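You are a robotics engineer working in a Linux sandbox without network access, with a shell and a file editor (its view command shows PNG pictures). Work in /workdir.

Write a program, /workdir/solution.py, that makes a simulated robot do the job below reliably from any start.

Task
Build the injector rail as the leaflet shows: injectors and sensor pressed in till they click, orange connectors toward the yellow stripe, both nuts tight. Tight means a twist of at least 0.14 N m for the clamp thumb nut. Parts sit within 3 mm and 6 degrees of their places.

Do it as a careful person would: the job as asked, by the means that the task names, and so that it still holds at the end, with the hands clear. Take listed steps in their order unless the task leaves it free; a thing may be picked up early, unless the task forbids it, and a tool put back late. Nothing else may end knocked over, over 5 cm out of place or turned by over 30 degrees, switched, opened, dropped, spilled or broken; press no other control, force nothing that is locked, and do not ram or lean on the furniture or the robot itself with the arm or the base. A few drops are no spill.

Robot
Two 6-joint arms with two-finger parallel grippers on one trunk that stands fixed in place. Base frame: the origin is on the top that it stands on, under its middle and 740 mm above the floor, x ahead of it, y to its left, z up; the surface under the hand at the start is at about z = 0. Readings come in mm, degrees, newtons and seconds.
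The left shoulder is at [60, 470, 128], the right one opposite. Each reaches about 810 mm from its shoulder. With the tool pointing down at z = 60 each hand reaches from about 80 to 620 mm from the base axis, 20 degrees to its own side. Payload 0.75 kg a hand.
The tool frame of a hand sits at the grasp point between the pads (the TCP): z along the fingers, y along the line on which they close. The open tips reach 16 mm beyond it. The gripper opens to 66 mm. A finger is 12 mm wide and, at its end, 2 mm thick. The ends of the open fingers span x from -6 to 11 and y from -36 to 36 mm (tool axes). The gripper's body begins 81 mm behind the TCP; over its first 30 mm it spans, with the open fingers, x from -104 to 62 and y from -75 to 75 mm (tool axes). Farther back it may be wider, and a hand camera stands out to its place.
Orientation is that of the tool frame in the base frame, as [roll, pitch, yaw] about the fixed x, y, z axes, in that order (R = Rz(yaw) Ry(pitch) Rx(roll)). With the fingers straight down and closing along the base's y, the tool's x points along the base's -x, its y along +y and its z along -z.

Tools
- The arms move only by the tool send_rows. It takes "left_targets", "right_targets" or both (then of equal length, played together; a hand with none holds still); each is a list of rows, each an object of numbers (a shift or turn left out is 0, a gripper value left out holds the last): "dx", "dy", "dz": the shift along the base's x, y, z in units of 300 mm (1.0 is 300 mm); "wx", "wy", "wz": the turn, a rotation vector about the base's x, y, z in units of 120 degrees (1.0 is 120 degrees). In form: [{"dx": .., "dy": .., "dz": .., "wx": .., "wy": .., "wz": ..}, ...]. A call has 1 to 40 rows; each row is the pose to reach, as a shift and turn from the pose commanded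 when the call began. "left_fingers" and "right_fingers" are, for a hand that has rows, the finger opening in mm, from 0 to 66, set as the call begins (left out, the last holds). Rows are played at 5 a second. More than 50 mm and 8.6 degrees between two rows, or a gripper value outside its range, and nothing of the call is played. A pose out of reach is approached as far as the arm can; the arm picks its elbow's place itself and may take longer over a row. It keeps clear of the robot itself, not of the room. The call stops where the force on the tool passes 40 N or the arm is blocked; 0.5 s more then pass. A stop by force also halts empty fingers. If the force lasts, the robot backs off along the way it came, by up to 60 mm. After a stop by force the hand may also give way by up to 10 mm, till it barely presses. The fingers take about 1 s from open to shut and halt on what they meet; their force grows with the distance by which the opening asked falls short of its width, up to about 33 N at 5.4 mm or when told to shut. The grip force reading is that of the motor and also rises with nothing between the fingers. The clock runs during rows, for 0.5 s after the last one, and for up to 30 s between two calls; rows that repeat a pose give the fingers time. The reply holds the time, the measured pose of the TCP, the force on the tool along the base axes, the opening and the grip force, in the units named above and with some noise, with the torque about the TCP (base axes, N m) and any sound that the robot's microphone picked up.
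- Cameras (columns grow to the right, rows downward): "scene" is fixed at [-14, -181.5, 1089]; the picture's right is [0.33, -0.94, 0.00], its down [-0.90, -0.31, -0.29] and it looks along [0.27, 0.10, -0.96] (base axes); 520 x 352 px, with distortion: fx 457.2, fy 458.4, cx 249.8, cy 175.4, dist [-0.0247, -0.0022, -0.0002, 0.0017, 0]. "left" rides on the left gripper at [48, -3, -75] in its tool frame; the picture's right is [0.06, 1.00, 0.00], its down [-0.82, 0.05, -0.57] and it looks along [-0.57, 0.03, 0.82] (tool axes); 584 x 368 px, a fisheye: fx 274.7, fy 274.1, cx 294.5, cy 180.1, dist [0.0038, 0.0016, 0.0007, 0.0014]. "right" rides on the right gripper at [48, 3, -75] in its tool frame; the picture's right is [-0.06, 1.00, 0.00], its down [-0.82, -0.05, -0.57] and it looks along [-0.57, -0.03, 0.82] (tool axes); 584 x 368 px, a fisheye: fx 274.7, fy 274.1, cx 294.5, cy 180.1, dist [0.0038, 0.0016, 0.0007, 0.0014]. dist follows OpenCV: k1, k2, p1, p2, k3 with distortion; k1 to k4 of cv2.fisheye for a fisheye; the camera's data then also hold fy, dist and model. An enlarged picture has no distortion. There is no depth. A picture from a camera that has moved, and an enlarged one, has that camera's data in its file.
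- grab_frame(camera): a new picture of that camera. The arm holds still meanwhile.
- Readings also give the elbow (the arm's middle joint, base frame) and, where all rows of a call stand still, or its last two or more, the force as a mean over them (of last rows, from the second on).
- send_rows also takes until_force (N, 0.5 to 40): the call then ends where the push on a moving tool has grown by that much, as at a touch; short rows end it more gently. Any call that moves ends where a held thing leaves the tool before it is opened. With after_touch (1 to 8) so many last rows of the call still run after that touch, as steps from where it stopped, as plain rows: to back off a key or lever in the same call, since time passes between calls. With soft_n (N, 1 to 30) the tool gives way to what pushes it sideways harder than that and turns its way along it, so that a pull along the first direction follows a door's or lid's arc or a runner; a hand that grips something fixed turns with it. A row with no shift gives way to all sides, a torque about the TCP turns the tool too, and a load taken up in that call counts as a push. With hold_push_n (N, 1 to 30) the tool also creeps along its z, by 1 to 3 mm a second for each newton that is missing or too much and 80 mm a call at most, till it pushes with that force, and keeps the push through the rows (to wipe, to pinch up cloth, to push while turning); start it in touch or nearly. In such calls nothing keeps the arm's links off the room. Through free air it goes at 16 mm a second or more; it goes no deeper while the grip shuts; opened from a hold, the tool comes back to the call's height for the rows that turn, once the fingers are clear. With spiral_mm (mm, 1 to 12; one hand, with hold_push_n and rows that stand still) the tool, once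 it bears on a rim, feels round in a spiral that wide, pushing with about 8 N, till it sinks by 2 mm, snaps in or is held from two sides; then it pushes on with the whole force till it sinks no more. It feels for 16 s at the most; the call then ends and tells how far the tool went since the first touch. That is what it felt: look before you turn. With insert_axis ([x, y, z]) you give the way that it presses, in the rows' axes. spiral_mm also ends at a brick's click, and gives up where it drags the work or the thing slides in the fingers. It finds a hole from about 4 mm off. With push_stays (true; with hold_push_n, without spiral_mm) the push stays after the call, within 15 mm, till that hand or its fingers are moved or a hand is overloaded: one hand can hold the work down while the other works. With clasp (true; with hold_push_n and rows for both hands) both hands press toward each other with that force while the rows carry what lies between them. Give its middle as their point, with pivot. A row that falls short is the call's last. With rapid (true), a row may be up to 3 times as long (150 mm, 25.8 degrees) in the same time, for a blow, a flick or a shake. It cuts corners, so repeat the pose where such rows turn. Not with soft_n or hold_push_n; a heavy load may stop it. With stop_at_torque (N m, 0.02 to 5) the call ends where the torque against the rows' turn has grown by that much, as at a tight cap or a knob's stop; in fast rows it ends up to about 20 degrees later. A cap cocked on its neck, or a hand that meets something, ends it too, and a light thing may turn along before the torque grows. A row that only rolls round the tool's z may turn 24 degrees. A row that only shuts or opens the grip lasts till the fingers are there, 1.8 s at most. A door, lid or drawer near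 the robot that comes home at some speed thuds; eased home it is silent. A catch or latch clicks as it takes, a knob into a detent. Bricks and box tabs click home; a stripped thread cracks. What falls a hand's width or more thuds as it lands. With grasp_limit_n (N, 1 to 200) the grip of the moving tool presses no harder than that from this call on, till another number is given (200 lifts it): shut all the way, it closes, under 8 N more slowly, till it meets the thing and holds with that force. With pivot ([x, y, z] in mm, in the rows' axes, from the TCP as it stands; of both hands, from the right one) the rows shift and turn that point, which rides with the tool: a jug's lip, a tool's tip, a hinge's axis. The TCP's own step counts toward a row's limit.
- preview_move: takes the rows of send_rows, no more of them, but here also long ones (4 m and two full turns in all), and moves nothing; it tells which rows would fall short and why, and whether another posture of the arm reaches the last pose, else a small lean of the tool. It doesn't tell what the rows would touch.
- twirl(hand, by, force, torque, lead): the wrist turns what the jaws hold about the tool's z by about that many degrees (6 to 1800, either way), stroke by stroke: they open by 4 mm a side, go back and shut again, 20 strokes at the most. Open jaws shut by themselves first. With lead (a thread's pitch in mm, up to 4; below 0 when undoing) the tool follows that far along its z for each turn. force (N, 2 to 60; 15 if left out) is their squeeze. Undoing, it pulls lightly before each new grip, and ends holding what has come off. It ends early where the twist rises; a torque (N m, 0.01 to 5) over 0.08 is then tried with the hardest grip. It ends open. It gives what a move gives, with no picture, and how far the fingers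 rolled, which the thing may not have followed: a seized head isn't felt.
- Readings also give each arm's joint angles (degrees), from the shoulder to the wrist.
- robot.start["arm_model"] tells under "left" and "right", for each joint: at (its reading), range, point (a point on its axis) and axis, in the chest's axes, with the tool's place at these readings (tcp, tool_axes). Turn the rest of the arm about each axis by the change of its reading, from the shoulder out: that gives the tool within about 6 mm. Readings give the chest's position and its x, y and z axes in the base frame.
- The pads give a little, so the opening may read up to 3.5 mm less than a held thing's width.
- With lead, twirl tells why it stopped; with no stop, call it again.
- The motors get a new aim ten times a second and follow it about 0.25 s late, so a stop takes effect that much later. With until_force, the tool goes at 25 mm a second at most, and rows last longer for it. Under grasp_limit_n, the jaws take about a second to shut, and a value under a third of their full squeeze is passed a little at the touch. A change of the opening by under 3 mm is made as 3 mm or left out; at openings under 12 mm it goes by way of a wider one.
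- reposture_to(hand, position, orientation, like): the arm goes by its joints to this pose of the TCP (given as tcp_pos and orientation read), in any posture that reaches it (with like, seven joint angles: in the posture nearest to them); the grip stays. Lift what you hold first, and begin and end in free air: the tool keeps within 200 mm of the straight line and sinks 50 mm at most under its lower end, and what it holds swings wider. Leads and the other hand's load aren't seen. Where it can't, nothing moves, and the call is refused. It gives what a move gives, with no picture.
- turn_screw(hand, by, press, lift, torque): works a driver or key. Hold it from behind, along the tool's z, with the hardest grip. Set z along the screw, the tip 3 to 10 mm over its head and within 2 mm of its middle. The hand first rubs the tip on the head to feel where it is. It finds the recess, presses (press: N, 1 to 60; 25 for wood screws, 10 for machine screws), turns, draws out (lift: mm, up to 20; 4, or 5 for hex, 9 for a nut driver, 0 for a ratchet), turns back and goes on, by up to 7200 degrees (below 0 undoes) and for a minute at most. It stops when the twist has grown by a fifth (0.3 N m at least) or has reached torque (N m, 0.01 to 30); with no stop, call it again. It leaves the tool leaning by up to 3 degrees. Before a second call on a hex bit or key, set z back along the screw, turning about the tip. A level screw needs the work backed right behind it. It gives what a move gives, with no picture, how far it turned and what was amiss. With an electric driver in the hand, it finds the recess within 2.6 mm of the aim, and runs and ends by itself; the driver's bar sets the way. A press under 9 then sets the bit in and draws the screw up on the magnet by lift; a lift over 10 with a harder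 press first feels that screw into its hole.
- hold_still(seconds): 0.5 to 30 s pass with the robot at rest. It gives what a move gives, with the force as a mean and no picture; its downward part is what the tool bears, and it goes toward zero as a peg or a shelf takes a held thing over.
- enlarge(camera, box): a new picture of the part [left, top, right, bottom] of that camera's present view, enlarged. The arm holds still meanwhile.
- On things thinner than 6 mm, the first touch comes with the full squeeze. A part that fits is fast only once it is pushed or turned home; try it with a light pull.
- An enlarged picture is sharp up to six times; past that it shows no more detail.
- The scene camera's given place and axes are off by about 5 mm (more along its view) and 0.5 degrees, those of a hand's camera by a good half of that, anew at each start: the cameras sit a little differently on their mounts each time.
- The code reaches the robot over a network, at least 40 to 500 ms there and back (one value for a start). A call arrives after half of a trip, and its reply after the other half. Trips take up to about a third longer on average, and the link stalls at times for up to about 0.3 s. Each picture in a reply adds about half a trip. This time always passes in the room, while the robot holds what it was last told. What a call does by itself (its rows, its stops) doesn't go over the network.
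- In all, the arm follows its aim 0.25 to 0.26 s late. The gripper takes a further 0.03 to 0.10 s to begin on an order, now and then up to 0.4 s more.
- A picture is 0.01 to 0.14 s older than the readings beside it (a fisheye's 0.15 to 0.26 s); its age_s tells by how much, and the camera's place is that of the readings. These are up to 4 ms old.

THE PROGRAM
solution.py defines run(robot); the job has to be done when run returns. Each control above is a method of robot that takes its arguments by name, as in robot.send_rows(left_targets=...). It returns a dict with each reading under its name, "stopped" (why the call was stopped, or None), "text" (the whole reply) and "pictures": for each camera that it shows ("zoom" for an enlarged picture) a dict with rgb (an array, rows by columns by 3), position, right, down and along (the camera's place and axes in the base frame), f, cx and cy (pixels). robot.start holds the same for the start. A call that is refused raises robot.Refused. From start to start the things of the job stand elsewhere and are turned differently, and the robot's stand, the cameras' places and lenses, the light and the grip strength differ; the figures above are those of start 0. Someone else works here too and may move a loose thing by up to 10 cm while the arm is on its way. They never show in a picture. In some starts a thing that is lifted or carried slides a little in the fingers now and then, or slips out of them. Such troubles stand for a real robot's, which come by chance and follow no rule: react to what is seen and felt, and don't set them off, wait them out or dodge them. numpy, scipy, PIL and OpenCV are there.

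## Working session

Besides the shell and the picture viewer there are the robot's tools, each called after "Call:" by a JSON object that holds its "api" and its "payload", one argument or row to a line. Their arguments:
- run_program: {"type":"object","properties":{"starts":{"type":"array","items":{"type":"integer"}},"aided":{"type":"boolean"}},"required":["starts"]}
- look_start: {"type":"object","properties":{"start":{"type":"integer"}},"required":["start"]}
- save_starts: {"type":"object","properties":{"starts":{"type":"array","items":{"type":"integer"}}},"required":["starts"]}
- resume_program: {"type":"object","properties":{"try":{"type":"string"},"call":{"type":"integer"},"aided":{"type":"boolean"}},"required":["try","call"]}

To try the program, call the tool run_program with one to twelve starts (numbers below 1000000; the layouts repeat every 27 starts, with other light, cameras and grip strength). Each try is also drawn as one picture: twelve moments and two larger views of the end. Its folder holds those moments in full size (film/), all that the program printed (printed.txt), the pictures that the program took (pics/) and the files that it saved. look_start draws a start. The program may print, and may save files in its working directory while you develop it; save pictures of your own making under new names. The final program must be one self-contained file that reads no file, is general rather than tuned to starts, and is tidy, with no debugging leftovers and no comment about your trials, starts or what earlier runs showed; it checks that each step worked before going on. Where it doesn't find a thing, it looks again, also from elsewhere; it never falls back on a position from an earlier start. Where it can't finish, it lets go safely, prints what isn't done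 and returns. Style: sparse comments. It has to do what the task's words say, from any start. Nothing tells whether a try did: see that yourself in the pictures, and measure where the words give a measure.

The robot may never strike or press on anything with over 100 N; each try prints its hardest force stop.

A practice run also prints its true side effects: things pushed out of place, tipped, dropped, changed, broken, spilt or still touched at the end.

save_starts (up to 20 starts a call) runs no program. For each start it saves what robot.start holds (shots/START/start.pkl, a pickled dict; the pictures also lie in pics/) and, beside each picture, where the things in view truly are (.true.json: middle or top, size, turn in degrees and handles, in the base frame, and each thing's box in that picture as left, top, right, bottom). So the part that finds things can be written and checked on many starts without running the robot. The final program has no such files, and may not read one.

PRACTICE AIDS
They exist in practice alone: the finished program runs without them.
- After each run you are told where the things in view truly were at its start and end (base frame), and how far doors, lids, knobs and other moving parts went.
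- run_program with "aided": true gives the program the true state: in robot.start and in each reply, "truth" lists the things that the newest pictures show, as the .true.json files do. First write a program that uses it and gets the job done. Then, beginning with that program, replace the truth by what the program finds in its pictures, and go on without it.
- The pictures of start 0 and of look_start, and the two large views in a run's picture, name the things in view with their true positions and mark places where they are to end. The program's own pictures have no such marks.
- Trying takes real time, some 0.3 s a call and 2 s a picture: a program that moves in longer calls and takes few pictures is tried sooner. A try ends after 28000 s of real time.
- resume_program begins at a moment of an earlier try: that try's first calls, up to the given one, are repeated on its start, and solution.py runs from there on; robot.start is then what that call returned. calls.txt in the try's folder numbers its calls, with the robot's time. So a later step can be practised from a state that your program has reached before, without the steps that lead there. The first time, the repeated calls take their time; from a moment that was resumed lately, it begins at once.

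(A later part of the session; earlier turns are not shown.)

```bash
cd /workdir; cat src/a_geom.py src/b_vision.py src/c_arm.py
```

```text
"""Builds the injector rail: seals, injectors, sensor, clamp bar and thumb nuts."""
import itertools

import cv2
import numpy as np
from numpy.linalg import inv, norm
from scipy.spatial import ConvexHull

# ---------------------------------------------------------------- geometry (mm, degrees)

X, Y, Z = np.eye(3)


def turn(vector):
    return cv2.Rodrigues(np.radians(np.asarray(vector, float)))[0]


def angles(R):
    return np.degrees(cv2.Rodrigues(np.ascontiguousarray(R[:3, :3]))[0].ravel())


def pose(R=None, p=None):
    T = np.eye(4)
    if R is not None:
        T[:3, :3] = R
    if p is not None:
        T[:3, 3] = p
    return T


def shift(x, y, z):
    return pose(None, (x, y, z))


def spin(vector):
    return pose(turn(vector))


def apply(T, points):
    return np.asarray(points) @ T[:3, :3].T + T[:3, 3]


def unit(v):
    return v / (norm(v) + 1e-12)


def wrap(a):
    return (a + 180) % 360 - 180


def heading(v):
    return np.degrees(np.arctan2(v[1], v[0]))


def between(a, b):
    return np.degrees(np.arccos(np.clip(unit(a) @ unit(b), -1, 1)))


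def swing(a, b):
    """The least turn that takes direction a to direction b."""
    return turn(unit(np.cross(a, b)) * between(a, b))


def nudge(T, x, centre=(0, 0, 0)):
    """T shifted by x[:3] and turned by x[3:] about its own point centre."""
    R, c = turn(x[3:]), apply(T, centre)
    return pose(R, c - R @ c + x[:3]) @ T


def difference(A, B, centre=(0, 0, 0)):
    return np.r_[apply(A, centre) - apply(B, centre), angles(A[:3, :3] @ B[:3, :3].T)]


def spread_along(R, sigmas):
    """The covariance of a pose whose shifts and turns along the axes R have these spreads."""
    A = np.kron(np.eye(2), R[:3, :3]) * sigmas
    return A @ A.T


def downward(yaw=0, pitch=0, roll=0):
    return turn(Z * yaw) @ np.diag([-1., 1, -1]) @ turn(Y * pitch) @ turn(X * roll)


def ring(r, z, x=0, y=0, n=40):
    a = np.arange(n) * 2 * np.pi / n
    return np.c_[x + r * np.cos(a), y + r * np.sin(a), np.full(n, z)]


class Solid:
    """A convex piece, or the rim of a hole; with a colour, its outline is looked for in pictures."""

    def __init__(self, points, colour=None):
        self.points, self.colour = np.array(points, float), colour
        self.planes = np.unique(ConvexHull(self.points).equations.round(5), axis=0) if np.ptp(self.points[:, 2]) > .01 else None


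def hole(r, z, colour, x=0):
    return Solid(ring(r, z, x), colour)


def lathe(profile, colour=None, x=0):
    return Solid(np.vstack([ring(r, z, x) for r, z in profile]), colour)


def rod(r, z0, z1, colour=None, x=0):
    return lathe([(r, z0), (r, z1)], colour, x)


def box(xs, ys, zs, colour=None):
    return Solid(list(itertools.product(xs, ys, zs)), colour)


# ---------------------------------------------------------------- the parts, each in its own frame

PORTS, STUDS, SENSOR_PORT = (-60, -20, 20, 60), (-94, 94), 128
RAIL_TOP, SHOULDER, STUD_TOP = 34, 75, 90
SHAPES = {
    'rail': [box((-108, 146), (-16.85, 16.85), (4, RAIL_TOP), 'red'), box((-80, 80), (-36, -24), (3.9, 4.1), 'yellow'),
             box((-125, 163), (-40, 40), (0, 3.8)), box((-138, -108), (-9, 9), (10, 28)), hole(5, RAIL_TOP, 'lit', SENSOR_PORT)]
            + [hole(9.2, RAIL_TOP, 'lit', x) for x in PORTS]
            + [rod(r, z0, z1, None, x) for x in STUDS for r, z0, z1 in ((6.3, RAIL_TOP, SHOULDER), (3, SHOULDER, STUD_TOP))],
    'seal': [lathe([(8.2, 0), (9, .8), (9, 10.2), (8.2, 11)], 'green'), hole(5.35, 10.1, 'lit green')],
    'injector': [rod(5, 0, 26), lathe([(9.5, 25.8), (11.05, 27.4), (11.05, 30)], 'black'), rod(11, 30, 36.8),
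                 lathe([(11.05, 36.8), (11.05, 58.9), (9.5, 60.5)], 'black'), lathe([(4.5, 60.5), (4.5, 77.3), (3.8, 78)], 'brass'),
                 box((-6.5, 6.5), (10, 25.1), (41.3, 54.2), 'orange')],
    'sensor': [lathe([(3.9, 0), (4.9, 1), (4.9, 14.2)], 'brass'), lathe([(9.8, 14.2), (10.35, 14.8), (10.35, 18.4), (9.8, 19)], 'brass'),
               lathe([(8.4, 19), (10.35, 21), (10.35, 35.9), (8.1, 38.2)], 'blue'), lathe([(5.9, 38.2), (5.9, 45.5), (5.4, 46)], 'black')],
    'bar': [box((-106, 106), (-11, 11), (0, 8), 'steel')] + [hole(5.4, 8, 'lit', x) for x in PORTS] + [hole(3.5, 8, 'lit', x) for x in STUDS],
    'nut': [lathe([(10.5, 4.7), (11, 5.2), (11, 15.5), (10.5, 16)], 'brass'), rod(8, 0, 4.7), hole(3.3, 16, 'lit')],
}


def fingers(opening, tips_only=False):
    blade = [(16, (-1.65, 8.3), (0, 1.85)), (-20, (-16.4, 16.9), (4.6, 13.8))] + [(-48, (-28, 27), (6, 29))] * (not tips_only)
    slide = [(-52, (-28, 10), (8, 70)), (-80, (-28, 27), (8, 70))]
    return [Solid([(x, s * (opening / 2 + y), z) for z, xs, ys in levels for x in xs for y in ys], 'black')
            for levels in [blade] + [slide] * (not tips_only) for s in (-1, 1)]


# ---------------------------------------------------------------- pictures


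class Picture:
    def __init__(self, data):
        self.data, self.rgb, self.f = data, data['rgb'], data['f']
        self.given = pose(np.array([data['right'], data['down'], data['along']]).T, data['position'])
        self.pose = self.given
        self.maps = {}

    def project(self, points):
        """Pixels of points in the camera's frame."""
        c, d = np.atleast_2d(points), self.data
        r = np.hypot(c[:, 0], c[:, 1]) + 1e-9
        if d.get('model') == 'fisheye':
            t = np.arctan2(r, c[:, 2])
            gain = t * np.polyval(np.r_[d['dist'][::-1], 1], t * t) / r
        else:
            gain = 1 / np.maximum(c[:, 2], 1e-3)
            if 'dist' in d:
                gain = gain * np.polyval([d['dist'][1], d['dist'][0], 1], np.minimum(r * gain, 1) ** 2)
        return c[:, :2] * gain[:, None] * [self.f, d.get('fy', self.f)] + [d['cx'], d['cy']]

    def feature(self, colour):
        """A map that is higher on that colour than on what surrounds it."""
        if colour not in self.maps:
            image = cv2.GaussianBlur(self.rgb.astype('f4'), (0, 0), .8) + 12
            R, G, B = (image / 100).transpose(2, 0, 1)
            r, g, b = np.log(image).transpose(2, 0, 1)
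            self.maps[colour] = {'red': R - G, 'lit': r, 'lit green': g, 'green': 1.5 * (g - r), 'orange': 1.5 * (R - G), 'blue': b - r,
                                 'brass': 2 * (G - B), 'yellow': G - B, 'black': -(r + g + b) / 3, 'steel': 3 * (b - r),
                                 'wood': 3 * (r - b)}[colour]
        return self.maps[colour]

    def edges(self, pixels, normals, colours, blur):
        """How sharply each colour falls off outward at pixels (points x trials x 2), from -1 to 1."""
        out = np.zeros(pixels.shape[:2], 'f4')
        for colour in set(colours):
            key, rows = (colour, round(blur, 1)), colours == colour
            if key not in self.maps:
                soft = cv2.GaussianBlur(self.feature(colour), (0, 0), blur)
                self.maps[key] = np.dstack([cv2.Sobel(soft, -1, 1, 0), cv2.Sobel(soft, -1, 0, 1)]) * np.float32(-.31 * np.hypot(blur, 1.2))
            slope = cv2.remap(self.maps[key], pixels[rows].astype('f4'), None, cv2.INTER_LINEAR)
            out[rows] = (slope * normals[rows, None]).sum(2)
        return out / (np.abs(out) + .15)


def hidden(points, eye, solids, margin):
    out = np.zeros(len(points), bool)
    for s in solids:
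        if s.planes is not None:
            a = points @ s.planes[:, :3].T + s.planes[:, 3] - margin
            b = (eye - points) @ s.planes[:, :3].T
            t = -a / np.where(np.abs(b) < 1e-9, 1e-9, b)
            out |= np.where(b < 0, t, 0).max(1).clip(0) < np.where(b >= 0, t, 1).min(1)
    return out


def outline(shape, T, picture, screens=()):
    """The visible outline of a shape at T in the camera's frame: points, pixels, outward normals, colours."""
    P, D, C = [np.zeros((0, 3))], [np.zeros((0, 3))], []
    for s in shape:
        c = apply(T, s.points)
        if s.colour is None or c[:, 2].max() < 20:
            continue
        hull = cv2.convexHull((1000 * c[:, :2] / c[:, 2:].clip(5)).astype('f4'), returnPoints=False)[:, 0]
        a, b = s.points[hull], s.points[np.roll(hull, -1)]
        length = norm(b - a, axis=1)
        end = np.cumsum(length)
        n = int(np.clip(end[-1] * picture.f / norm(c, axis=1).min() / 6, 16, 300))
        at = (np.arange(n) + .5) * end[-1] / n
        k = np.searchsorted(end, at)
        along = (b - a)[k] / length[k, None]
        P.append(b[k] - along * (end[k] - at)[:, None])
        D.append(-along if s.planes is None else along)
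        C += [s.colour] * n
    P, D, C = np.vstack(P), np.vstack(D), np.array(C, str)
    c = apply(T, P)
    u = picture.project(c)
    t = picture.project(apply(T, P + .05 * D)) - u
    N = np.c_[t[:, 1], -t[:, 0]] / (norm(t, axis=1)[:, None] + 1e-12)
    keep = (c[:, 2] > 10) & (u > 4).all(1) & (u < np.array(picture.rgb.shape[1::-1]) - 5).all(1)
    keep[keep] = ~hidden((P + Z * np.char.startswith(C, 'lit')[:, None])[keep], inv(T)[:3, 3], shape, -.15)
    for solids, S in screens:
        keep[keep] = ~hidden(apply(inv(S), c[keep]), inv(S)[:3, 3], solids, .4)
    return P[keep], u[keep], N[keep], C[keep]


class Fit:
    """Fits a shape's outline to a picture, from a guess with the given spread (mm, degrees; base axes).

    T is the pose in the base frame, count the outline's points in view, score the share of them found,
    info how well the picture fixes the pose, and spread the doubt that is left.
    """

    def __init__(self, shape, guess, picture, screens=(), reach=6., spread=(5, 5, 5, 3, 3, 3), centre=None):
        self.T, self.score, self.count, self.centre = guess, 0., 0, np.zeros(3)
        eye = inv(picture.pose)
        screens = [(solids, eye @ S) for solids, S in screens]
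        P, u, N, C = outline(shape, eye @ guess, picture, screens)
        if len(P) < 12:
            return
        self.centre = centre = P.mean(0) if centre is None else np.asarray(centre, float)
        scale = picture.f / norm(apply(eye @ guess, centre))
        prior = np.diag(1 / np.array(spread, float) ** 2) if np.ndim(spread) == 1 else inv(spread)
        T = guess
        if reach * scale > 5:
            step = max(1.2, reach * scale / 25)
            g = np.arange(-reach * scale, reach * scale + .1, step)
            grid = np.stack(np.meshgrid(g, g), -1).reshape(-1, 2)
            score = picture.edges(u[:, None] + grid, N, C, max(step, .5 * scale)).clip(0).mean(0)
            best = grid[(score * (1 - .15 * (grid ** 2).sum(1) / (reach * scale) ** 2)).argmax()]
            c = apply(guess, centre)
            J = (picture.project(apply(eye, c + np.eye(3))) - picture.project(apply(eye, c))).T
            T = shift(*np.linalg.solve(100 * J.T @ J + prior[:3, :3], 100 * J.T @ best)) @ guess
        for span in np.maximum(np.array([2.5, 2, 1.3, .8, .5, .4]).clip(0, reach) * scale, [4, 4, 3, 3, 2.5, 2]):
            P, u, N, C = outline(shape, eye @ T, picture, screens)
            if len(P) < 12:
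                return
            t = np.linspace(-span, span, 41)
            S = picture.edges(u[:, None] + t[:, None] * N[:, None], N, C, max(.7, span / 8))
            S[:, 1:-1] *= (S[:, 1:-1] >= S[:, :-2]) & (S[:, 1:-1] > S[:, 2:])
            S = S[:, 1:-1] * (1 - .4 * (t[1:-1] / span) ** 2)
            d, sure = t[1:-1][S.argmax(1)], (2 * S.max(1) - .3).clip(0, 1)
            J = np.stack([((picture.project(apply(eye @ nudge(T, .01 * e, centre), P)) - u) * N).sum(1) * 100 for e in np.eye(6)], 1)
            pull, x = prior @ difference(T, guess, centre), np.zeros(6)
            for tolerance in span / np.array([1, 2, 3, 4]):
                H = J.T * sure / (1 + ((d - J @ x) / tolerance) ** 2) ** 2 / max(2, span / 2) ** 2
                x = np.linalg.solve(H @ J + prior, H @ d - pull)
            T = nudge(T, x, centre)
        found = (sure > .2) & (np.abs(d - J @ x) < max(1.2, .25 * scale))
        self.shares = {colour: found[C == colour].mean() for colour in set(C)}
        self.score = np.average(list(self.shares.values()), weights=[(C == colour).sum() ** .5 for colour in self.shares])
        self.T, self.count, self.info, self.spread = T, len(P), H @ J, inv(H @ J + prior)


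# ---------------------------------------------------------------- the arms

UPPER_ARM, FOREARM, HAND, CRANK = 305.94, 300., 199.8, 11.31
LOWEST, HIGHEST = np.array([-165, -95, 30, -165, 12, -170]), np.array([165, 66, 172, 165, 123, 170])
# A soft joint's command less its angle, as it turns down and up: by friction alone, and per 100 mm of lever under gravity.
LAG = np.array([[-.16, -.35, -.63, -.14, -.24, -.18], [.14, .38, .05, .14, .16, .1]])
SAG = np.array([[0, -.52, 0, -.46, -.18, 0], [0, -.15, 0, -.46, -.26, 0]])
STIFFNESS = np.array([2.9, 4.2, 7.2, 1.5, 4.5, .7])  # N m per degree
SHOULDER_JOINT, ROLL_JOINT = np.eye(6)[[1, 5]]


class Trouble(Exception):
    """A step did not work out."""


class RailLost(Trouble):
    """The rail has to be found again."""


def skeleton(q):
    """Elbow, wrist and tool pose, from the shoulder."""
    R = turn(Z * q[0])
    elbow = (R @ turn(Y * (q[1] + CRANK)))[:, 2] * UPPER_ARM
    R = R @ turn(Y * (q[1] + q[2]))
    wrist = elbow + R[:, 2] * FOREARM
    R = R @ turn(Z * q[3]) @ turn(Y * q[4]) @ turn(Z * q[5])
    return elbow, wrist, pose(R, wrist + R[:, 2] * HAND)


def joints(T):
    """The joint angles for one tool pose, or for a stack of them."""
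    x, y, z = np.moveaxis(T[..., :3, 3] - T[..., :3, 2] * HAND, -1, 0)
    waist = np.arctan2(y, x)
    bend = np.arccos(np.clip((x * x + y * y + z * z - UPPER_ARM ** 2 - FOREARM ** 2) / (2 * UPPER_ARM * FOREARM), -1, 1))
    lean = np.arctan2(np.hypot(x, y), z) - np.arctan2(FOREARM * np.sin(bend), UPPER_ARM + FOREARM * np.cos(bend))
    a, b, c = np.moveaxis(T[..., :3, :3], (-2, -1), (0, 1))
    a, b = np.cos(waist) * a + np.sin(waist) * b, np.cos(waist) * b - np.sin(waist) * a
    a, c = np.cos(lean + bend) * a - np.sin(lean + bend) * c, np.sin(lean + bend) * a + np.cos(lean + bend) * c
    q = np.stack([waist, lean, bend, np.arctan2(b[2], a[2]), np.arccos(np.clip(c[2], -1, 1)), np.arctan2(c[1], -c[0])], -1)
    return np.degrees(q) + (0, -CRANK, CRANK, 0, 0, 0)


def levers(q):
    elbow, wrist, T = skeleton(q)
    forearm, side = unit(wrist - elbow), turn(Z * q[0])[:, 1]
    hand = np.cross(Z, T[:3, 2])
    return np.array([0, np.cross(Z, .2 * elbow + .8 * wrist + 50 * T[:3, 2]) @ side / 100, 0, hand @ forearm, hand @ unit(np.cross(forearm, T[:3, 2])), 0])


class Arm:
    """Poses are true ones: the readings, put right by error (joint offsets, base shift, camera mount)."""

    def __init__(self, robot, side):
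        self.robot, self.side, self.sign = robot, side, 1 if side == 'left' else -1
        self.base = shift(60, 470 * self.sign, 128)
        self.error = np.zeros(15)
        self.lens = Picture(robot.start['pictures'][side])
        self.note(robot.start)
        self.bracket = inv(self.tool) @ self.lens.given
        self.lag, self.heard = LAG.copy(), ''
        self.held, self.hold, self.taken_at, self.parked = None, None, None, False
        self.recall()

    def note(self, reply):
        r, p, y = reply[self.side + '_orientation']
        self.q = joints(inv(self.base) @ pose(turn(Z * y) @ turn(Y * p) @ turn(X * r), reply[self.side + '_tcp_pos']))
        self.carrier = None
        self.opening, self.force, self.torque = (np.array(reply[self.side + key]) for key in ('_opening', '_force', '_ft_torque'))
        self.reply = reply

    def recall(self):
        """Works out the commanded posture from the motors' effort, after the robot has changed it."""
        self.aim, self.doubt = self.pushing(self.q, -self.force, -self.torque), 1.

    def tool_at(self, q, error=None):
        e = self.error if error is None else error
        return shift(*e[6:9]) @ self.base @ skeleton(q + e[:6])[2]

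    def mount(self, error=None):
        e = self.error if error is None else error
        return self.bracket @ pose(turn(e[12:]), e[9:12])

    @property
    def tool(self):
        return self.tool_at(self.q)

    def solve(self, T):
        return wrap(joints(shift(*-self.error[6:9] - self.base[:3, 3]) @ T) - self.error[:6])

    def reaches(self, T, spare=0):
        q = self.solve(T)
        return bool((q > LOWEST + spare).all() and (q < HIGHEST - spare).all())

    def play(self, path, opening=None, **options):
        """Commands joint postures as rows; false if they ended at the torque asked for."""
        for first in range(0, len(path), 40):
            start, rows = skeleton(self.aim)[2], []
            for q in path[first:first + 40]:
                d = difference(skeleton(q)[2], start) / np.repeat((300, 120), 3)
                rows.append(dict(zip(('dx', 'dy', 'dz', 'wx', 'wy', 'wz'), d.tolist())))
            if opening is not None:
                options[self.side + '_fingers'] = float(opening)
            self.note(self.robot.send_rows(**{self.side + '_targets': rows}, **options))
            self.aim = q
            self.heard += self.reply['text'].partition('heard:')[2].partition('\n')[0]
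            why = self.reply['stopped']
            if why:
                log('  STOP', why, self.force, self.reply[self.side + '_ft_torque']) #dev
                self.note(self.robot.send_rows(**{self.side + '_targets': [{}] * 2}))
                self.recall()
                if 'stop_at_torque' not in options:
                    raise Trouble('the %s arm was stopped: %s' % (self.side, why))
                return False
        return True

    def steps(self, a, b, pace=40.):
        """Postures from a to b, evenly by the joints, none more than pace mm from the last."""
        n = 1
        while True:
            path = [a + (b - a) * k / n for k in range(n + 1)]
            poses = [skeleton(q)[2] for q in path]
            moves = np.array([difference(B, A) for A, B in zip(poses, poses[1:])])
            over = max(norm(moves[:, :3], axis=1).max() / pace, norm(moves[:, 3:], axis=1).max() / 7.5)
            if over <= 1:
                return path[1:]
            n = int(n * over) + 1

    def lead(self, q, way):
        """The command that brings the joints to q, each turning its way (-1, 1) or resting within its friction (0)."""
        low, high = self.lag + SAG * levers(q)
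        return q + (low + high) / 2 + way * (high - low) / 2

    def jacobian(self, q, point=(0, 0, 0)):
        return np.array([difference(self.tool_at(q + .01 * e), self.tool_at(q), point) * 100 for e in np.eye(6)]).T

    def pushing(self, q, force, torque=(0, 0, 0), point=(0, 0, 0)):
        """The command with which the tool's point, blocked at q, presses with this force."""
        return self.lead(q, 0) + np.r_[np.degrees(force) / 1000, torque] @ self.jacobian(q, point) / STIFFNESS

    def drive(self, goals, pace=40., learn=.12, relax=True):
        """Goes through these postures and comes to rest in the last; from its miss it learns the joints' lag."""
        path, last, aim = [], self.q, self.aim
        for q in goals:
            if q is not last:
                way = np.sign(q - last) * (np.abs(q - last) > .02)
            ahead = self.lead(q, way)
            path += self.steps(aim, ahead, pace)
            last, aim = q, ahead
        self.play(path + [aim, aim] + [self.lead(last, 0)] * relax)
        miss = (last - self.q).clip(-.7, .7) * np.abs(way)
        self.lag = (self.lag + learn * miss * np.array([way < 0, way > 0])).clip(LAG - .9, LAG + .9)
        if learn:
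            self.aim, self.doubt = self.aim - .5 * self.doubt * miss, .6 * self.doubt

    def line(self, T, pace=12., **options):
        start = self.tool
        d = difference(T, start)
        n = int(max(norm(d[:3]) / pace, norm(d[3:]) / 6)) + 1
        self.drive([self.solve(nudge(start, d * k / n)) for k in range(1, n + 1)], **options)

    def settle(self, T, point=(0, 0, 0), across=.6, along=1.2, tilt=1., tries=12):
        """Brings the tool's point to its place in T, with as few joints as will do; along is the slack on the shoulder's arc."""
        if tries and norm(difference(T, self.tool, point)[:3]) > 4:
            self.line(T, 6)
        arc = self.jacobian(self.q, point)[:, 1]
        weight = (np.eye(6) - np.outer(arc / arc[2] * (1, 1, 0, 1, 1, 1), np.eye(6)[2])) / np.c_[[across, across, along, tilt, tilt, tilt]]
        for left in range(tries, -1, -1):
            d = weight @ difference(T, self.tool, point)
            good = max(norm(d[:2]), abs(d[2]), norm(d[3:])) < 1
            if good or not left:
                return good
            J = weight @ self.jacobian(self.q, point)
            choices = []
            for moving in itertools.product((0, 1), repeat=6):
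                change = np.linalg.lstsq(J * moving, d, rcond=None)[0] * moving
                choices.append((norm(d - J @ change) ** 2 + .006 * ((J * moving) ** 2).sum(), change))
            change = min(choices[1:], key=lambda c: c[0])[1]
            self.drive([self.q + change], learn=.4)

    def dipped(self, q, depth, point=(0, 0, 0)):
        """The posture that is lower by the shoulder alone: the other joints stay stuck, so the tool keeps its line."""
        return q - SHOULDER_JOINT * depth / self.jacobian(q, point)[2, 1]

    def dip(self, depth, point=(0, 0, 0), **options):
        self.drive([self.dipped(self.q, depth, point)], pace=2.5, learn=0, **options)

    def push(self, force, point=(0, 0, 0)):
        aim = self.pushing(self.q, -Z * force, point=point)
        self.play(self.steps(self.aim, aim, 4) + [aim] * 2)

    def roll(self, angle, pace=22., **options):
        """Turns the last joint alone, to that angle."""
        aim = self.aim + ROLL_JOINT * (angle - self.q[5])
        return self.play(list(np.linspace(self.aim, aim, int(abs(angle - self.q[5]) / pace) + 2)[1:]) + [aim] * 2, **options)

    def grip(self, opening, force=200, rows=2):
        self.play([self.aim] * rows, opening, grasp_limit_n=force)

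    def look(self, point=None, size=150):
        """A picture from the hand: the whole view, or size mm round a point."""
        if point is None:
            picture = Picture(self.robot.grab_frame(camera=self.side)['pictures'][self.side])
        else:
            c = apply(inv(self.tool @ self.mount()), point)
            height, width = self.lens.rgb.shape[:2]
            half = np.clip(self.lens.f * np.arctan2(size / 2, norm(c)), 45, height / 2 - 1)
            u = self.lens.project(c)[0].clip(half, (width - half - 1, height - half - 1))
            picture = Picture(self.robot.enlarge(camera=self.side, box=np.r_[u - half, u + half].tolist())['pictures']['zoom'])
        if self.carrier is None:
            self.carrier = inv(picture.given) @ self.base @ skeleton(self.q)[2]
        self.q = picture.q = joints(inv(self.base) @ picture.given @ self.carrier)
        picture.pose = self.tool @ self.mount()
        return picture

    def view(self, point, distance, R, above=0):
        """The tool pose with axes R whose camera sees a point from that far, so many degrees above the picture's middle."""
        camera = pose(R) @ self.mount() @ spin(X * above)
        return pose(R, point - camera[:3, 2] * distance - camera[:3, 3])
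```

```bash
cd /workdir; cat src/d_room.py src/e_detect.py src/e_zcalib.py src/f_move.py src/g_plan.py
```

```text
# ---------------------------------------------------------------- what stands in the way

SHAPES['long block'] = [box((-100, 100), (-35, 35), (0, 32), 'wood')]
SHAPES['square block'] = [box((-30, 30), (-30, 30), (0, 20), 'wood')]
SHAPES['leaflet'] = [Solid([(x, y, z) for x in (-215, 215) for y, z in ((-6, 0), (134, 275), (197, 0))])]
SHAPES['pole'] = [rod(48, 0, 50), Solid(np.vstack([ring(32, 40), ring(60, 700, -150)]))]
SHAPES['foot'] = [rod(108, 0, 22), rod(62, 0, 170)]


def lattice(xs, ys, zs, gap):
    axes = [np.linspace(a, b, int(abs(b - a) / gap) + 2) for a, b in (xs, ys, zs)]
    P = np.array(list(itertools.product(*axes)))
    return P[((P == P.min(0)) | (P == P.max(0))).any(1)]


def cloud(shape, gap=5):
    """Points on the edges and faces of a shape."""
    out = []
    for s in shape:
        if s.planes is not None and len(s.points) == 8:
            out.append(lattice(*zip(s.points.min(0), s.points.max(0)), gap))
        elif s.planes is not None:
            low, high = s.points[:40:4], s.points[-40::4]
            out += [s.points[::4]] + [low + (high - low) * t for t in np.linspace(0, 1, int((high - low)[0, 2] / gap) + 2)]
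    return np.vstack(out)


HAND_BODY = np.vstack([lattice((-30, 30), (-76, 76), (-112, -74), 12), lattice((30, 63), (-10, 10), (-95, -66), 10),
                       lattice((-105, -40), (-23, 23), (-140, -80), 14), lattice((-35, 35), (-35, 35), (-230, -112), 20)])
FINGER = np.array([(np.interp(-z, (-16, 20, 48, 74), np.array((-1.7, -16.4, -28, -22)) * (1 - a) + np.array((8.3, 16.9, 27, 22)) * a),
                    np.interp(-z, (-16, 20, 48, 74), np.array((0, 4, 6, 6)) * (1 - b) + np.array((2, 14, 24, 25)) * b), z)
                   for z in np.arange(16, -75, -4.5) for a in np.linspace(0, 1, 3 if z > 0 else 7) for b in (0, 1)])


def hand_points(opening):
    one = FINGER + Y * opening / 2
    return np.vstack([one, one * (1, -1, 1), HAND_BODY])


class Thing:
    def __init__(self, kind, T):
        self.kind, self.T, self.shape = kind, T, SHAPES[kind]
        corners = np.vstack([s.points for s in self.shape])
        self.centre = (corners.min(0) + corners.max(0)) / 2
        self.radius = norm(corners - self.centre, axis=1).max()
        self.cloud = cloud(self.shape)

    @property
    def middle(self):
        return apply(self.T, self.centre)

    def distance(self, points, limit=30.):
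        points = points[norm(points - self.middle, axis=1) < self.radius + limit]
        if len(points):
            points = apply(inv(self.T), points)
            for s in self.shape:
                if s.planes is not None:
                    limit = min(limit, (points @ s.planes[:, :3].T + s.planes[:, 3]).max(1).min())
        return limit


def clearance(points, things, limit=30.):
    return min([limit] + [t.distance(points, limit) for t in things])


# ---------------------------------------------------------------- spotting things by their colours

# Redness and yellowness, against the table's, at a colour's paler and deeper end; tolerance; least brightness.
TINTS = {'red': ((.45, -.08), (1.2, -.1), .16, -1.5), 'orange': ((.33, .35), (.6, .85), .12, -1.2), 'yellow': ((.07, .55), (.1, 1.2), .12, -.8),
         'brass': ((.08, .29), (.2, .7), .07, -1), 'wood': ((.1, .14), (.13, .2), .05, -.7), 'green': ((-.28, .12), (-.9, .45), .15, -1.5),
         'blue': ((-.25, -.4), (-.55, -.9), .15, -1.2), 'steel': ((-.06, -.12), (-.1, -.24), .05, -.6), 'white': ((-.03, -.09), (-.06, -.14), .05, -.1)}


def patch(xs, ys, z):
    return np.array(list(itertools.product(xs, ys, [z])), float)


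def border(x0, x1, y0, y1, z, out):
    """Points round a rectangle, that far outside it: as many at its ends as along its sides."""
    xs, ys = np.linspace(x0, x1, 7)[1:-1], np.linspace(y0, y1, 7)[1:-1]
    return np.vstack([patch(xs, (y0 - out, y1 + out), z), patch((x0 - out, x1 + out), ys, z)])


def lying(radius, roll=0):
    return shift(0, 0, radius) @ spin(Y * 90) @ spin(Z * roll)


FACE = spin(X * 63.2)
# For each kind: where it shows which colour, or does not; the first colour is the one to go by.
LOOKS = {
    'leaflet': [('white', apply(FACE, border(-210, 210, 0, 297, 0, -9))), ('not white', apply(FACE, border(-210, 210, 0, 297, 0, 14))),
                ('not white', patch(range(-200, 201, 50), [-8], 0)), ('white', apply(FACE, patch(range(-200, 201, 50), [8], 0)))],
    'rail': [('red', border(-108, 146, -17, 17, 32, -4)), ('not red', border(-108, 146, -17, 17, 20, 12)), ('yellow', patch(range(-72, 73, 18), [-32], 4))],
    'long block': [('wood', border(-100, 100, -35, 35, 30, -4)), ('not wood', border(-100, 100, -35, 35, 24, 7))],
    'square block': [('wood', border(-30, 30, -30, 30, 18, -4)), ('not wood', border(-30, 30, -30, 30, 14, 7))],
    'bar': [('steel', border(-106, 106, -11, 11, 8, -3)), ('not steel', border(-106, 106, -11, 11, 6, 5)), ('not steel', patch(PORTS, [0], 8))],
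    'injector': [('orange', patch((-3, 3), (16, 21), 48)), ('black', np.vstack([ring(8, z, n=6) for z in (44, 56)])),
                 ('brass', np.vstack([ring(1.5, z, n=2) for z in (67, 74)])), ('not black', ring(18, 50, n=6))],
    'sensor': [('blue', np.vstack([ring(5, z, n=4) for z in (25, 33)])), ('brass', np.vstack([ring(2, 5, n=3), ring(4, 14, n=3)])), ('black', ring(2, 43, n=3))],
    'nut': [('brass', ring(7.5, 13, n=8)), ('not brass', ring(17, 10, n=10)), ('not black', ring(17, 10, n=10))],
    'seal': [('green', ring(6.5, 7, n=8)), ('not green', ring(15, 5, n=8))],
}
RESTS = {'injector': [lying(11, -10), lying(11, 190), shift(0, 0, 3)], 'sensor': [lying(10.4)], 'seal': [np.eye(4)], 'nut': [np.eye(4)]}
TABLE = np.stack(np.meshgrid(np.arange(-60., 720, 4), np.arange(-680., 681, 4), [0.], indexing='ij'), -1)[:, :, 0]


class View:
    """A wide picture as maps of colours; fingers, arms and the leaflet are left out."""

    def __init__(self, picture, leaflets=()):
        self.picture, self.eye = picture, inv(picture.pose)
        r, g, b = np.log(cv2.GaussianBlur(picture.rgb.astype('f4'), (0, 0), .6) + 8).transpose(2, 0, 1)
        tone = np.dstack([r - g, g - b, (r + g + b) / 3])
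        self.clear = np.pad(np.ones(np.array(r.shape) - 2, 'f4'), 1)
        for leaflet in leaflets:
            corners = leaflet.shape[0].points
            edges = np.vstack([np.linspace(p, q, 9) for p, q in itertools.combinations(corners, 2)])
            c = apply(self.eye @ leaflet.T, edges)
            if (c[:, 2] > 0).any():
                outer = cv2.convexHull(picture.project(c[c[:, 2] > 0]).astype('i4'))
                cv2.fillConvexPoly(self.clear, outer, 0)
        at, weight = self.pixels(TABLE[25:120:2, 40:-40:2].reshape(-1, 3))
        table = tone[at][weight > 0] if (weight > 0).sum() > 30 else tone.reshape(-1, 3)
        tone -= np.median(table[table[:, 2] > np.percentile(table[:, 2], 85) - .5], 0)
        self.maps = {'black': (-(tone[..., 2] + .5) / .3).clip(0, 1)}
        for colour, (pale, deep, tolerance, darkest) in TINTS.items():
            d, span = tone[..., :2] - pale, np.subtract(deep, pale)
            d -= (d @ span / (span @ span)).clip(0, 1)[..., None] * span
            self.maps[colour] = np.exp(-(d ** 2).sum(2) / tolerance ** 2) * ((tone[..., 2] - darkest) / .2).clip(0, 1)
        for colour in ('steel', 'white'):
            self.maps[colour][picture.rgb.min(2) > 238] = 1
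        self.maps.update({'not ' + colour: 1 - m for colour, m in self.maps.items()})
        bulk = cv2.morphologyEx((self.maps['black'] > .3).astype('u1'), cv2.MORPH_OPEN, np.ones((25, 25)))
        for _ in range(12):
            bulk = cv2.dilate(bulk, np.ones((5, 5))) & (self.maps['black'] > .1)
        self.clear *= 1 - cv2.dilate(bulk, np.ones((3, 3)))

    def pixels(self, points):
        """Where points show, and how well: near and steep is best."""
        c = apply(self.eye, points)
        u = (self.picture.project(c) + .5).clip(0, np.array(self.clear.shape[::-1]) - 1).astype(int)
        at = u[:, 1], u[:, 0]
        return at, self.clear[at] * (c[:, 2] > 10) * (400 * self.picture.pose[2, 3] / (c * c).sum(1)) ** 6


def shown(views, colour, points):
    """The share of those points (along the last axis but one) in sight that show a colour."""
    total, weight = 0, 1e-12
    for view in views:
        at, w = view.pixels(points.reshape(-1, 3))
        total, weight = total + w * view.maps[colour][at], weight + w
    share, seen = (total / weight).reshape(points.shape[:-1]), (weight > 1e-9).reshape(points.shape[:-1])
    return share.mean(-1) / (.8 * seen.mean(-1) + .2)


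def ground(points, things):
    """The height of the flat tops under these points."""
    top = np.zeros(points.shape[:-1])
    for thing in things:
        p = apply(inv(thing.T), points)
        for s in thing.shape:
            low, high = s.points.min(0), s.points.max(0)
            if len(s.points) == 8 and high[0] - low[0] > 50:
                top = np.maximum(top, ((p > low) & (p < high))[..., :2].all(-1) * (high[2] + thing.T[2, 3]))
    return top


def spot(kind, views, supports=(), near=None):
    """Where the views show things of a kind, on the table or on the supports: (score, pose), best first."""
    chance, found = np.random.default_rng(0), []
    level = ground(TABLE, supports)
    for rest in RESTS.get(kind, [np.eye(4)]):
        key = apply(rest, LOOKS[kind][0][1].mean(0))
        rest = shift(-key[0], -key[1], 0) @ rest
        probes = [(colour, apply(rest, points)) for colour, points in LOOKS[kind]]
        radius = max(norm(points[:, :2], axis=1).max() for _, points in probes)
        size = np.ptp(probes[0][1][:, :2], axis=0).prod() / 16
        mask = (shown(views, probes[0][0], (TABLE + Z * (level + key[2])[..., None])[:, :, None]) > .35).astype('u1')
        count, labels = cv2.connectedComponents(cv2.dilate(mask, np.ones((3, 3))))

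        def judge(H):
            c, s = np.cos(H[:, 3:]), np.sin(H[:, 3:])
            shares = [shown(views, colour, H[:, None, :3] + np.dstack([c * p[:, 0] - s * p[:, 1], s * p[:, 0] + c * p[:, 1], 0 * c + p[:, 2]]))
                      for colour, p in probes]
            return np.sqrt(shares[0] * np.prod(np.array(shares[1:]) + .03, 0) ** (1 / (len(shares) - 1)))

        for label in range(1, count):
            if mask[labels == label].sum() < max(2, size / 5):
                continue
            cells = np.c_[TABLE[labels == label][:, :2], level[labels == label]]
            n = int(radius * 30)
            H = np.c_[cells[chance.integers(len(cells), size=n)], chance.uniform(0, 2 * np.pi, n)]
            if near is not None:
                H = np.r_[apply(near, key * (1, 1, 0)), np.radians(heading(near[:3, 0]))] + chance.normal(0, (12, 12, 0, .03), (500, 4))
            for sigma in np.array([6, 4, 2.5, 1.5, 1]) * max(.5, radius / 70):
                H = np.repeat(H[np.argsort(-judge(H))[:12]], 20, 0)
                H[np.arange(240) % 20 > 0] += chance.normal(0, sigma * np.array([1, 1, 0, 1 / radius]), (228, 4))
            scores = judge(H)
            x, y, z, yaw = H[scores.argmax()]
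            found.append((scores.max(), shift(x, y, z) @ spin(Z * np.degrees(yaw)) @ rest))
    return sorted(found, key=lambda f: -f[0])


# ---------------------------------------------------------------- calibration


class Calibration:
    """A Kalman filter over both arms' errors and the rail's place (x, y, z, turn)."""

    def __init__(self, arms, rail):
        self.arms, self.rail = arms, rail
        spread = [1.2, .6, .6, 3, 2.5, 3, 2, 2, 1.5, 2.5, 2.5, 3.5, .3, .3, .3]
        self.x, self.P = np.zeros(34), np.diag(np.r_[spread, spread, 1, 1, 1, 1]) ** 2
        self.place_rail(rail.T)

    def place_rail(self, T, spread=(12, 12, .3, 2)):
        self.x[30:] = T[0, 3], T[1, 3], 0, heading(T[:3, 0])
        self.P[30:], self.P[:, 30:] = 0, 0
        self.P[30:, 30:] = np.diag(spread) ** 2
        self.publish()

    def loosen_rail(self):
        self.P[30:, 30:] += np.diag([.7, .7, 0, .3]) ** 2

    def publish(self):
        self.arms[0].error, self.arms[1].error = self.x[:15], self.x[15:30]
        self.rail.T = pose(turn(Z * self.x[33]), self.x[30:33])

    def linearised(self, arm, picture, T, centre, own_fingers=False):
        """How far T, as seen in the picture, is from what the state foretells, and how that changes with the state."""
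        seen, first = inv(picture.pose) @ T, 15 * self.arms.index(arm)

        def miss(x):
            tool = arm.tool_at(picture.q, x[first:first + 15])
            foretold = tool if own_fingers else pose(turn(Z * x[33]), x[30:33])
            return difference(tool @ arm.mount(x[first:first + 15]) @ seen, foretold, centre)

        now = miss(self.x)
        return now, np.array([(miss(self.x + .01 * e) - now) * 100 for e in np.eye(34)]).T

    def update(self, arm, picture, fit, own_fingers=False):
        miss, J = self.linearised(arm, picture, fit.T, fit.centre, own_fingers)
        noise = 4 * inv(fit.info + 1e-4 * np.eye(6)) + np.diag([.25, .25, .3, .12, .12, .12]) ** 2
        S = J @ self.P @ J.T + noise
        if miss @ inv(S) @ miss > 60:
            return False
        K = self.P @ J.T @ inv(S)
        self.x, self.P = self.x - K @ miss, self.P - K @ J @ self.P
        self.publish()
        return True


# ---------------------------------------------------------------- moving about


class Mover:
    """Keeps the arms clear of the things."""

    def __init__(self, robot):
        self.robot = robot
        self.arms = [Arm(robot, 'left'), Arm(robot, 'right')]
        self.things = [Thing('pole', np.eye(4))] + [Thing('foot', shift(60, y, 0)) for y in (470, -470)]

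    def of(self, *kinds):
        return [t for t in self.things if t.kind in kinds]

    def others(self, *but):
        return [t for t in self.things if t not in but]

    def room(self, arm, q, floor=30., enough=25.):
        """The least gap between the arm, with what it holds, and the things or a floor."""
        elbow, wrist, _ = skeleton(q + arm.error[:6])
        tool = arm.tool_at(q)
        points = hand_points(arm.opening)
        if arm.held:
            points = np.vstack([points, apply(arm.hold, arm.held.cloud)])
        points = apply(tool, points)
        things = self.others(arm.held)
        gap = min(clearance(points, things, enough), points[:, 2].min() - floor + enough)
        forearm = apply(arm.base, np.linspace(elbow, wrist, 12))
        return min(gap, clearance(forearm, [t for t in things if t.kind != 'foot'], enough + 40) - 40)

    def raised(self, arm, q, height):
        """Postures that lift the tool to a height, drawing it in where the arm is too short."""
        out, T = [q], arm.tool_at(q)
        while T[2, 3] < height - 1:
            T = shift(0, 0, min(15, height - T[2, 3])) @ T
            for _ in range(12):
                if arm.reaches(T):
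                    break
                inward = unit((arm.base[:3, 3] - T[:3, 3]) * (1, 1, 0))
                if arm.solve(T)[2] < LOWEST[2]:
                    T = shift(*3 * inward) @ T
                else:
                    T = nudge(T, np.r_[0, 0, 0, np.cross(Z, inward) * (1.5 if arm.solve(T)[4] > HIGHEST[4] else -1.5)])
            if not arm.reaches(T) or np.abs(arm.solve(T) - out[-1]).max() > 25:
                break
            out.append(arm.solve(T))
        return out

    def free(self, arm, a, b, gap):
        return all(self.room(arm, q) >= gap for q in [a] + arm.steps(a, b, 20)[::-1])

    def route(self, arm, goal):
        """The legs of a way to a posture: up, across and down."""
        low = min(arm.tool[2, 3], arm.tool_at(goal)[2, 3])
        chance = np.random.default_rng(0)
        for gap, detours in ((24, 0), (14, 0), (14, 25), (5, 25)):
            for height in low + np.array([0, 25, 50, 85, 130, 190]):
                up, down = self.raised(arm, arm.q, height), self.raised(arm, goal, height)[::-1]
                if min(self.room(arm, up[-1]), self.room(arm, down[0])) < gap:
                    continue
                if min(self.room(arm, q, 0) - min(3, self.room(arm, ends, 0) - 1) for leg, ends in ((up, arm.q), (down, goal)) for q in leg) < 0:
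                    continue
                if self.free(arm, up[-1], down[0], gap):
                    return up[1:], down[:1], down[1:]
                for _ in range(detours):
                    via = ((up[-1] + down[0]) / 2 + chance.normal(0, (15, 25, 25, 15, 20, 50)) - (0, 20, 0, 0, 0, 0)).clip(LOWEST, HIGHEST)
                    if self.free(arm, via, up[-1], gap) and self.free(arm, via, down[0], gap):
                        return up[1:], [via, down[0]], down[1:]
        raise Trouble('no clear way for the %s arm' % arm.side)

    def go(self, arm, T):
        if not arm.reaches(T, -1):
            raise Trouble('out of reach')
        for other in self.arms:
            if other is not arm and not other.parked:
                self.park(other)
        self.follow(arm, arm.solve(T))
        arm.parked = False

    def park(self, arm):
        self.follow(arm, arm.solve(pose(downward(), (270, 470 * arm.sign, 260))))
        arm.parked = True

    def follow(self, arm, goal):
        goals = [q for leg in self.route(arm, goal) for q in leg + leg[-1:]]
        arm.drive(goals)


# ---------------------------------------------------------------- choosing grasps

PAD = 3.3  # the middle of the fingertips along the tool's x
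# For each part: height of the grasp on its axis, how far the fingertips go past it, the opening to come with, squeeze.
GRIPS = {'seal': (8, 3, 29, 1), 'injector': (71.5, 4.5, 27, 20), 'sensor': (30, 4.5, 32, 20), 'bar': (4, 1, 33, 15), 'nut': (10, 6.5, 33, 10)}


def upright(T):
    return T[2, 2] > .8


def turned(seat, step=15):
    return [seat @ spin(Z * a) for a in range(0, 360, step)]


def grasp_pose(kind, azimuth, lean):
    """The tool's pose in the part's frame."""
    height, depth, _, _ = GRIPS[kind]
    pad = 0 if kind == 'nut' else PAD
    if kind in ('seal', 'bar'):
        depth -= 5 * abs(np.sin(np.radians(lean)))
    return pose(downward(azimuth, lean), Z * height) @ shift(-pad, 0, depth - 16)


def grasps(kind, T):
    """Grasps of a part that rests at T, each with how awkward it is."""
    if kind == 'bar':
        return [(grasp_pose(kind, azimuth, lean), abs(lean) / 15) for azimuth in (0, 180) for lean in (0, -12, 12, -24, 24)]
    if upright(T):
        level = [azimuth for azimuth in range(0, 360, 15) if abs(T[2, :3] @ downward(azimuth)[:, 1]) < .1]
        return [(grasp_pose(kind, azimuth, lean), abs(lean) / 8) for azimuth in level for lean in (0, -12, 12, -24, 24, -45, 45)]
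    up = heading(T[2, :2])
    return [(grasp_pose(kind, up + side + roll, lean * sign), abs(roll) / 12 + (lean - 45) / 20 + (sign < 0 and kind == 'injector') * 3)
            for side, sign in ((0, 1), (180, -1)) for roll in (0, -15, 15, -30, 30) for lean in (45, 52, 60, 70, 90)]


class Planner(Mover):
    def strain(self, arm, poses, fine=False):
        """How near the arm is to its limits at these poses and just over them; for fine work a bent elbow is steadier."""
        q = np.array([arm.solve(poses), arm.solve(shift(0, 0, 25) @ poses)])
        spare = np.minimum(q - LOWEST, HIGHEST - q).min(0)
        cost = (1 - spare / (10, 10, 14, 20, 12, 10)).clip(0) @ (2, 2, 2, 2, 2, 3) + (35 - q[0, ..., 4]).clip(0) / 8 + fine * (68 - q[0, ..., 2]).clip(0) / 4
        return np.where(spare.min(-1) < 0, np.inf, cost)

    def crowding(self, T, opening, *but):
        """How near the open hand is to other things, at T and on its way there."""
        points = apply(T, hand_points(opening))
        if points[:, 2].min() < 1 or apply(T, HAND_BODY)[:, 2].min() < 9:
            return np.inf
        gap = clearance(np.vstack([points, points[::2] + 12 * Z, points[1::2] + 25 * Z]), self.others(*but), 10)
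        return np.inf if gap < 1.5 else (10 - gap) / 3

    def carry(self, thing, T, targets, limit=np.inf, fine=False):
        """The best way to take a thing from T to one of the target poses: (cost, arm, grasp, target), or None."""
        opening, targets, best, options = GRIPS[thing.kind][2], np.array(targets), None, []
        for G, cost in grasps(thing.kind, T):
            for arm in self.arms * bool(G[2, 2] < -.999 or not fine or thing.kind != 'nut'):
                total = cost + self.strain(arm, T @ G) + self.strain(arm, targets @ G, fine)
                options += [(total[k], cost, arm, G, k) for k in np.flatnonzero(total < limit)]
        at_pick, tried = {}, 0
        for total, _, arm, G, k in sorted(options, key=lambda o: o[0]):
            if total >= limit or (best and tried > 60):
                break
            if id(G) not in at_pick:
                at_pick[id(G)] = self.crowding(T @ G, opening, thing)
            total += at_pick[id(G)]
            if total < limit:
                total += self.crowding(targets[k] @ G, opening - 3, thing)
                tried += 1
            if total < limit:
                limit, best = total, (total, arm, G, targets[k])
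        return best

    def relay(self, thing, targets, limit):
        """The best first leg to a free spot on the table from where a thing can go on to its targets, or None."""
        if limit < 2.5:
            return None
        round_one = thing.kind in ('seal', 'nut')
        rest = max(RESTS.get(thing.kind, [np.eye(4)])[:2], key=lambda R: R[2, :3] @ thing.T[2, :3])
        rest = shift(*-apply(rest, thing.centre)[:2], 0) @ rest
        spots = []
        for x, y in itertools.product(range(120, 500, 25), range(-400, 401, 25)):
            near = [norm(arm.base[:2, 3] - (x, y)) for arm in self.arms]
            taker = near[int(np.argmin([norm(arm.base[:3, 3] - targets[0, :3, 3]) for arm in self.arms]))]
            giver = near[int(np.argmin([norm(arm.base[:3, 3] - thing.middle) for arm in self.arms]))]
            if max(taker, giver) < 580 and min(near) > 260:
                gap = clearance(ring(thing.radius * .7, 8, x, y, 12), self.others(thing), 70)
                if gap > 22:
                    spots.append((max(taker, giver, 480) / 15 - gap / 10, x, y))
        best, used = None, []
        for _, x, y in sorted(spots):
            if any(np.hypot(x - u, y - v) < 60 for u, v in used):
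                continue
            used.append((x, y))
            for yaw in [0] if round_one else range(0, 360, 30):
                T = shift(x, y, 0) @ spin(Z * yaw) @ rest
                second = self.carry(thing, T, targets, limit, fine=True)
                first = second and self.carry(thing, thing.T, turned(T, 45) if round_one else [T], (limit - second[0]) * 2)
                if first:
                    limit, best = second[0] + first[0] / 2, first
            if len(used) >= (3 if best else 10):
                break
        return best
```

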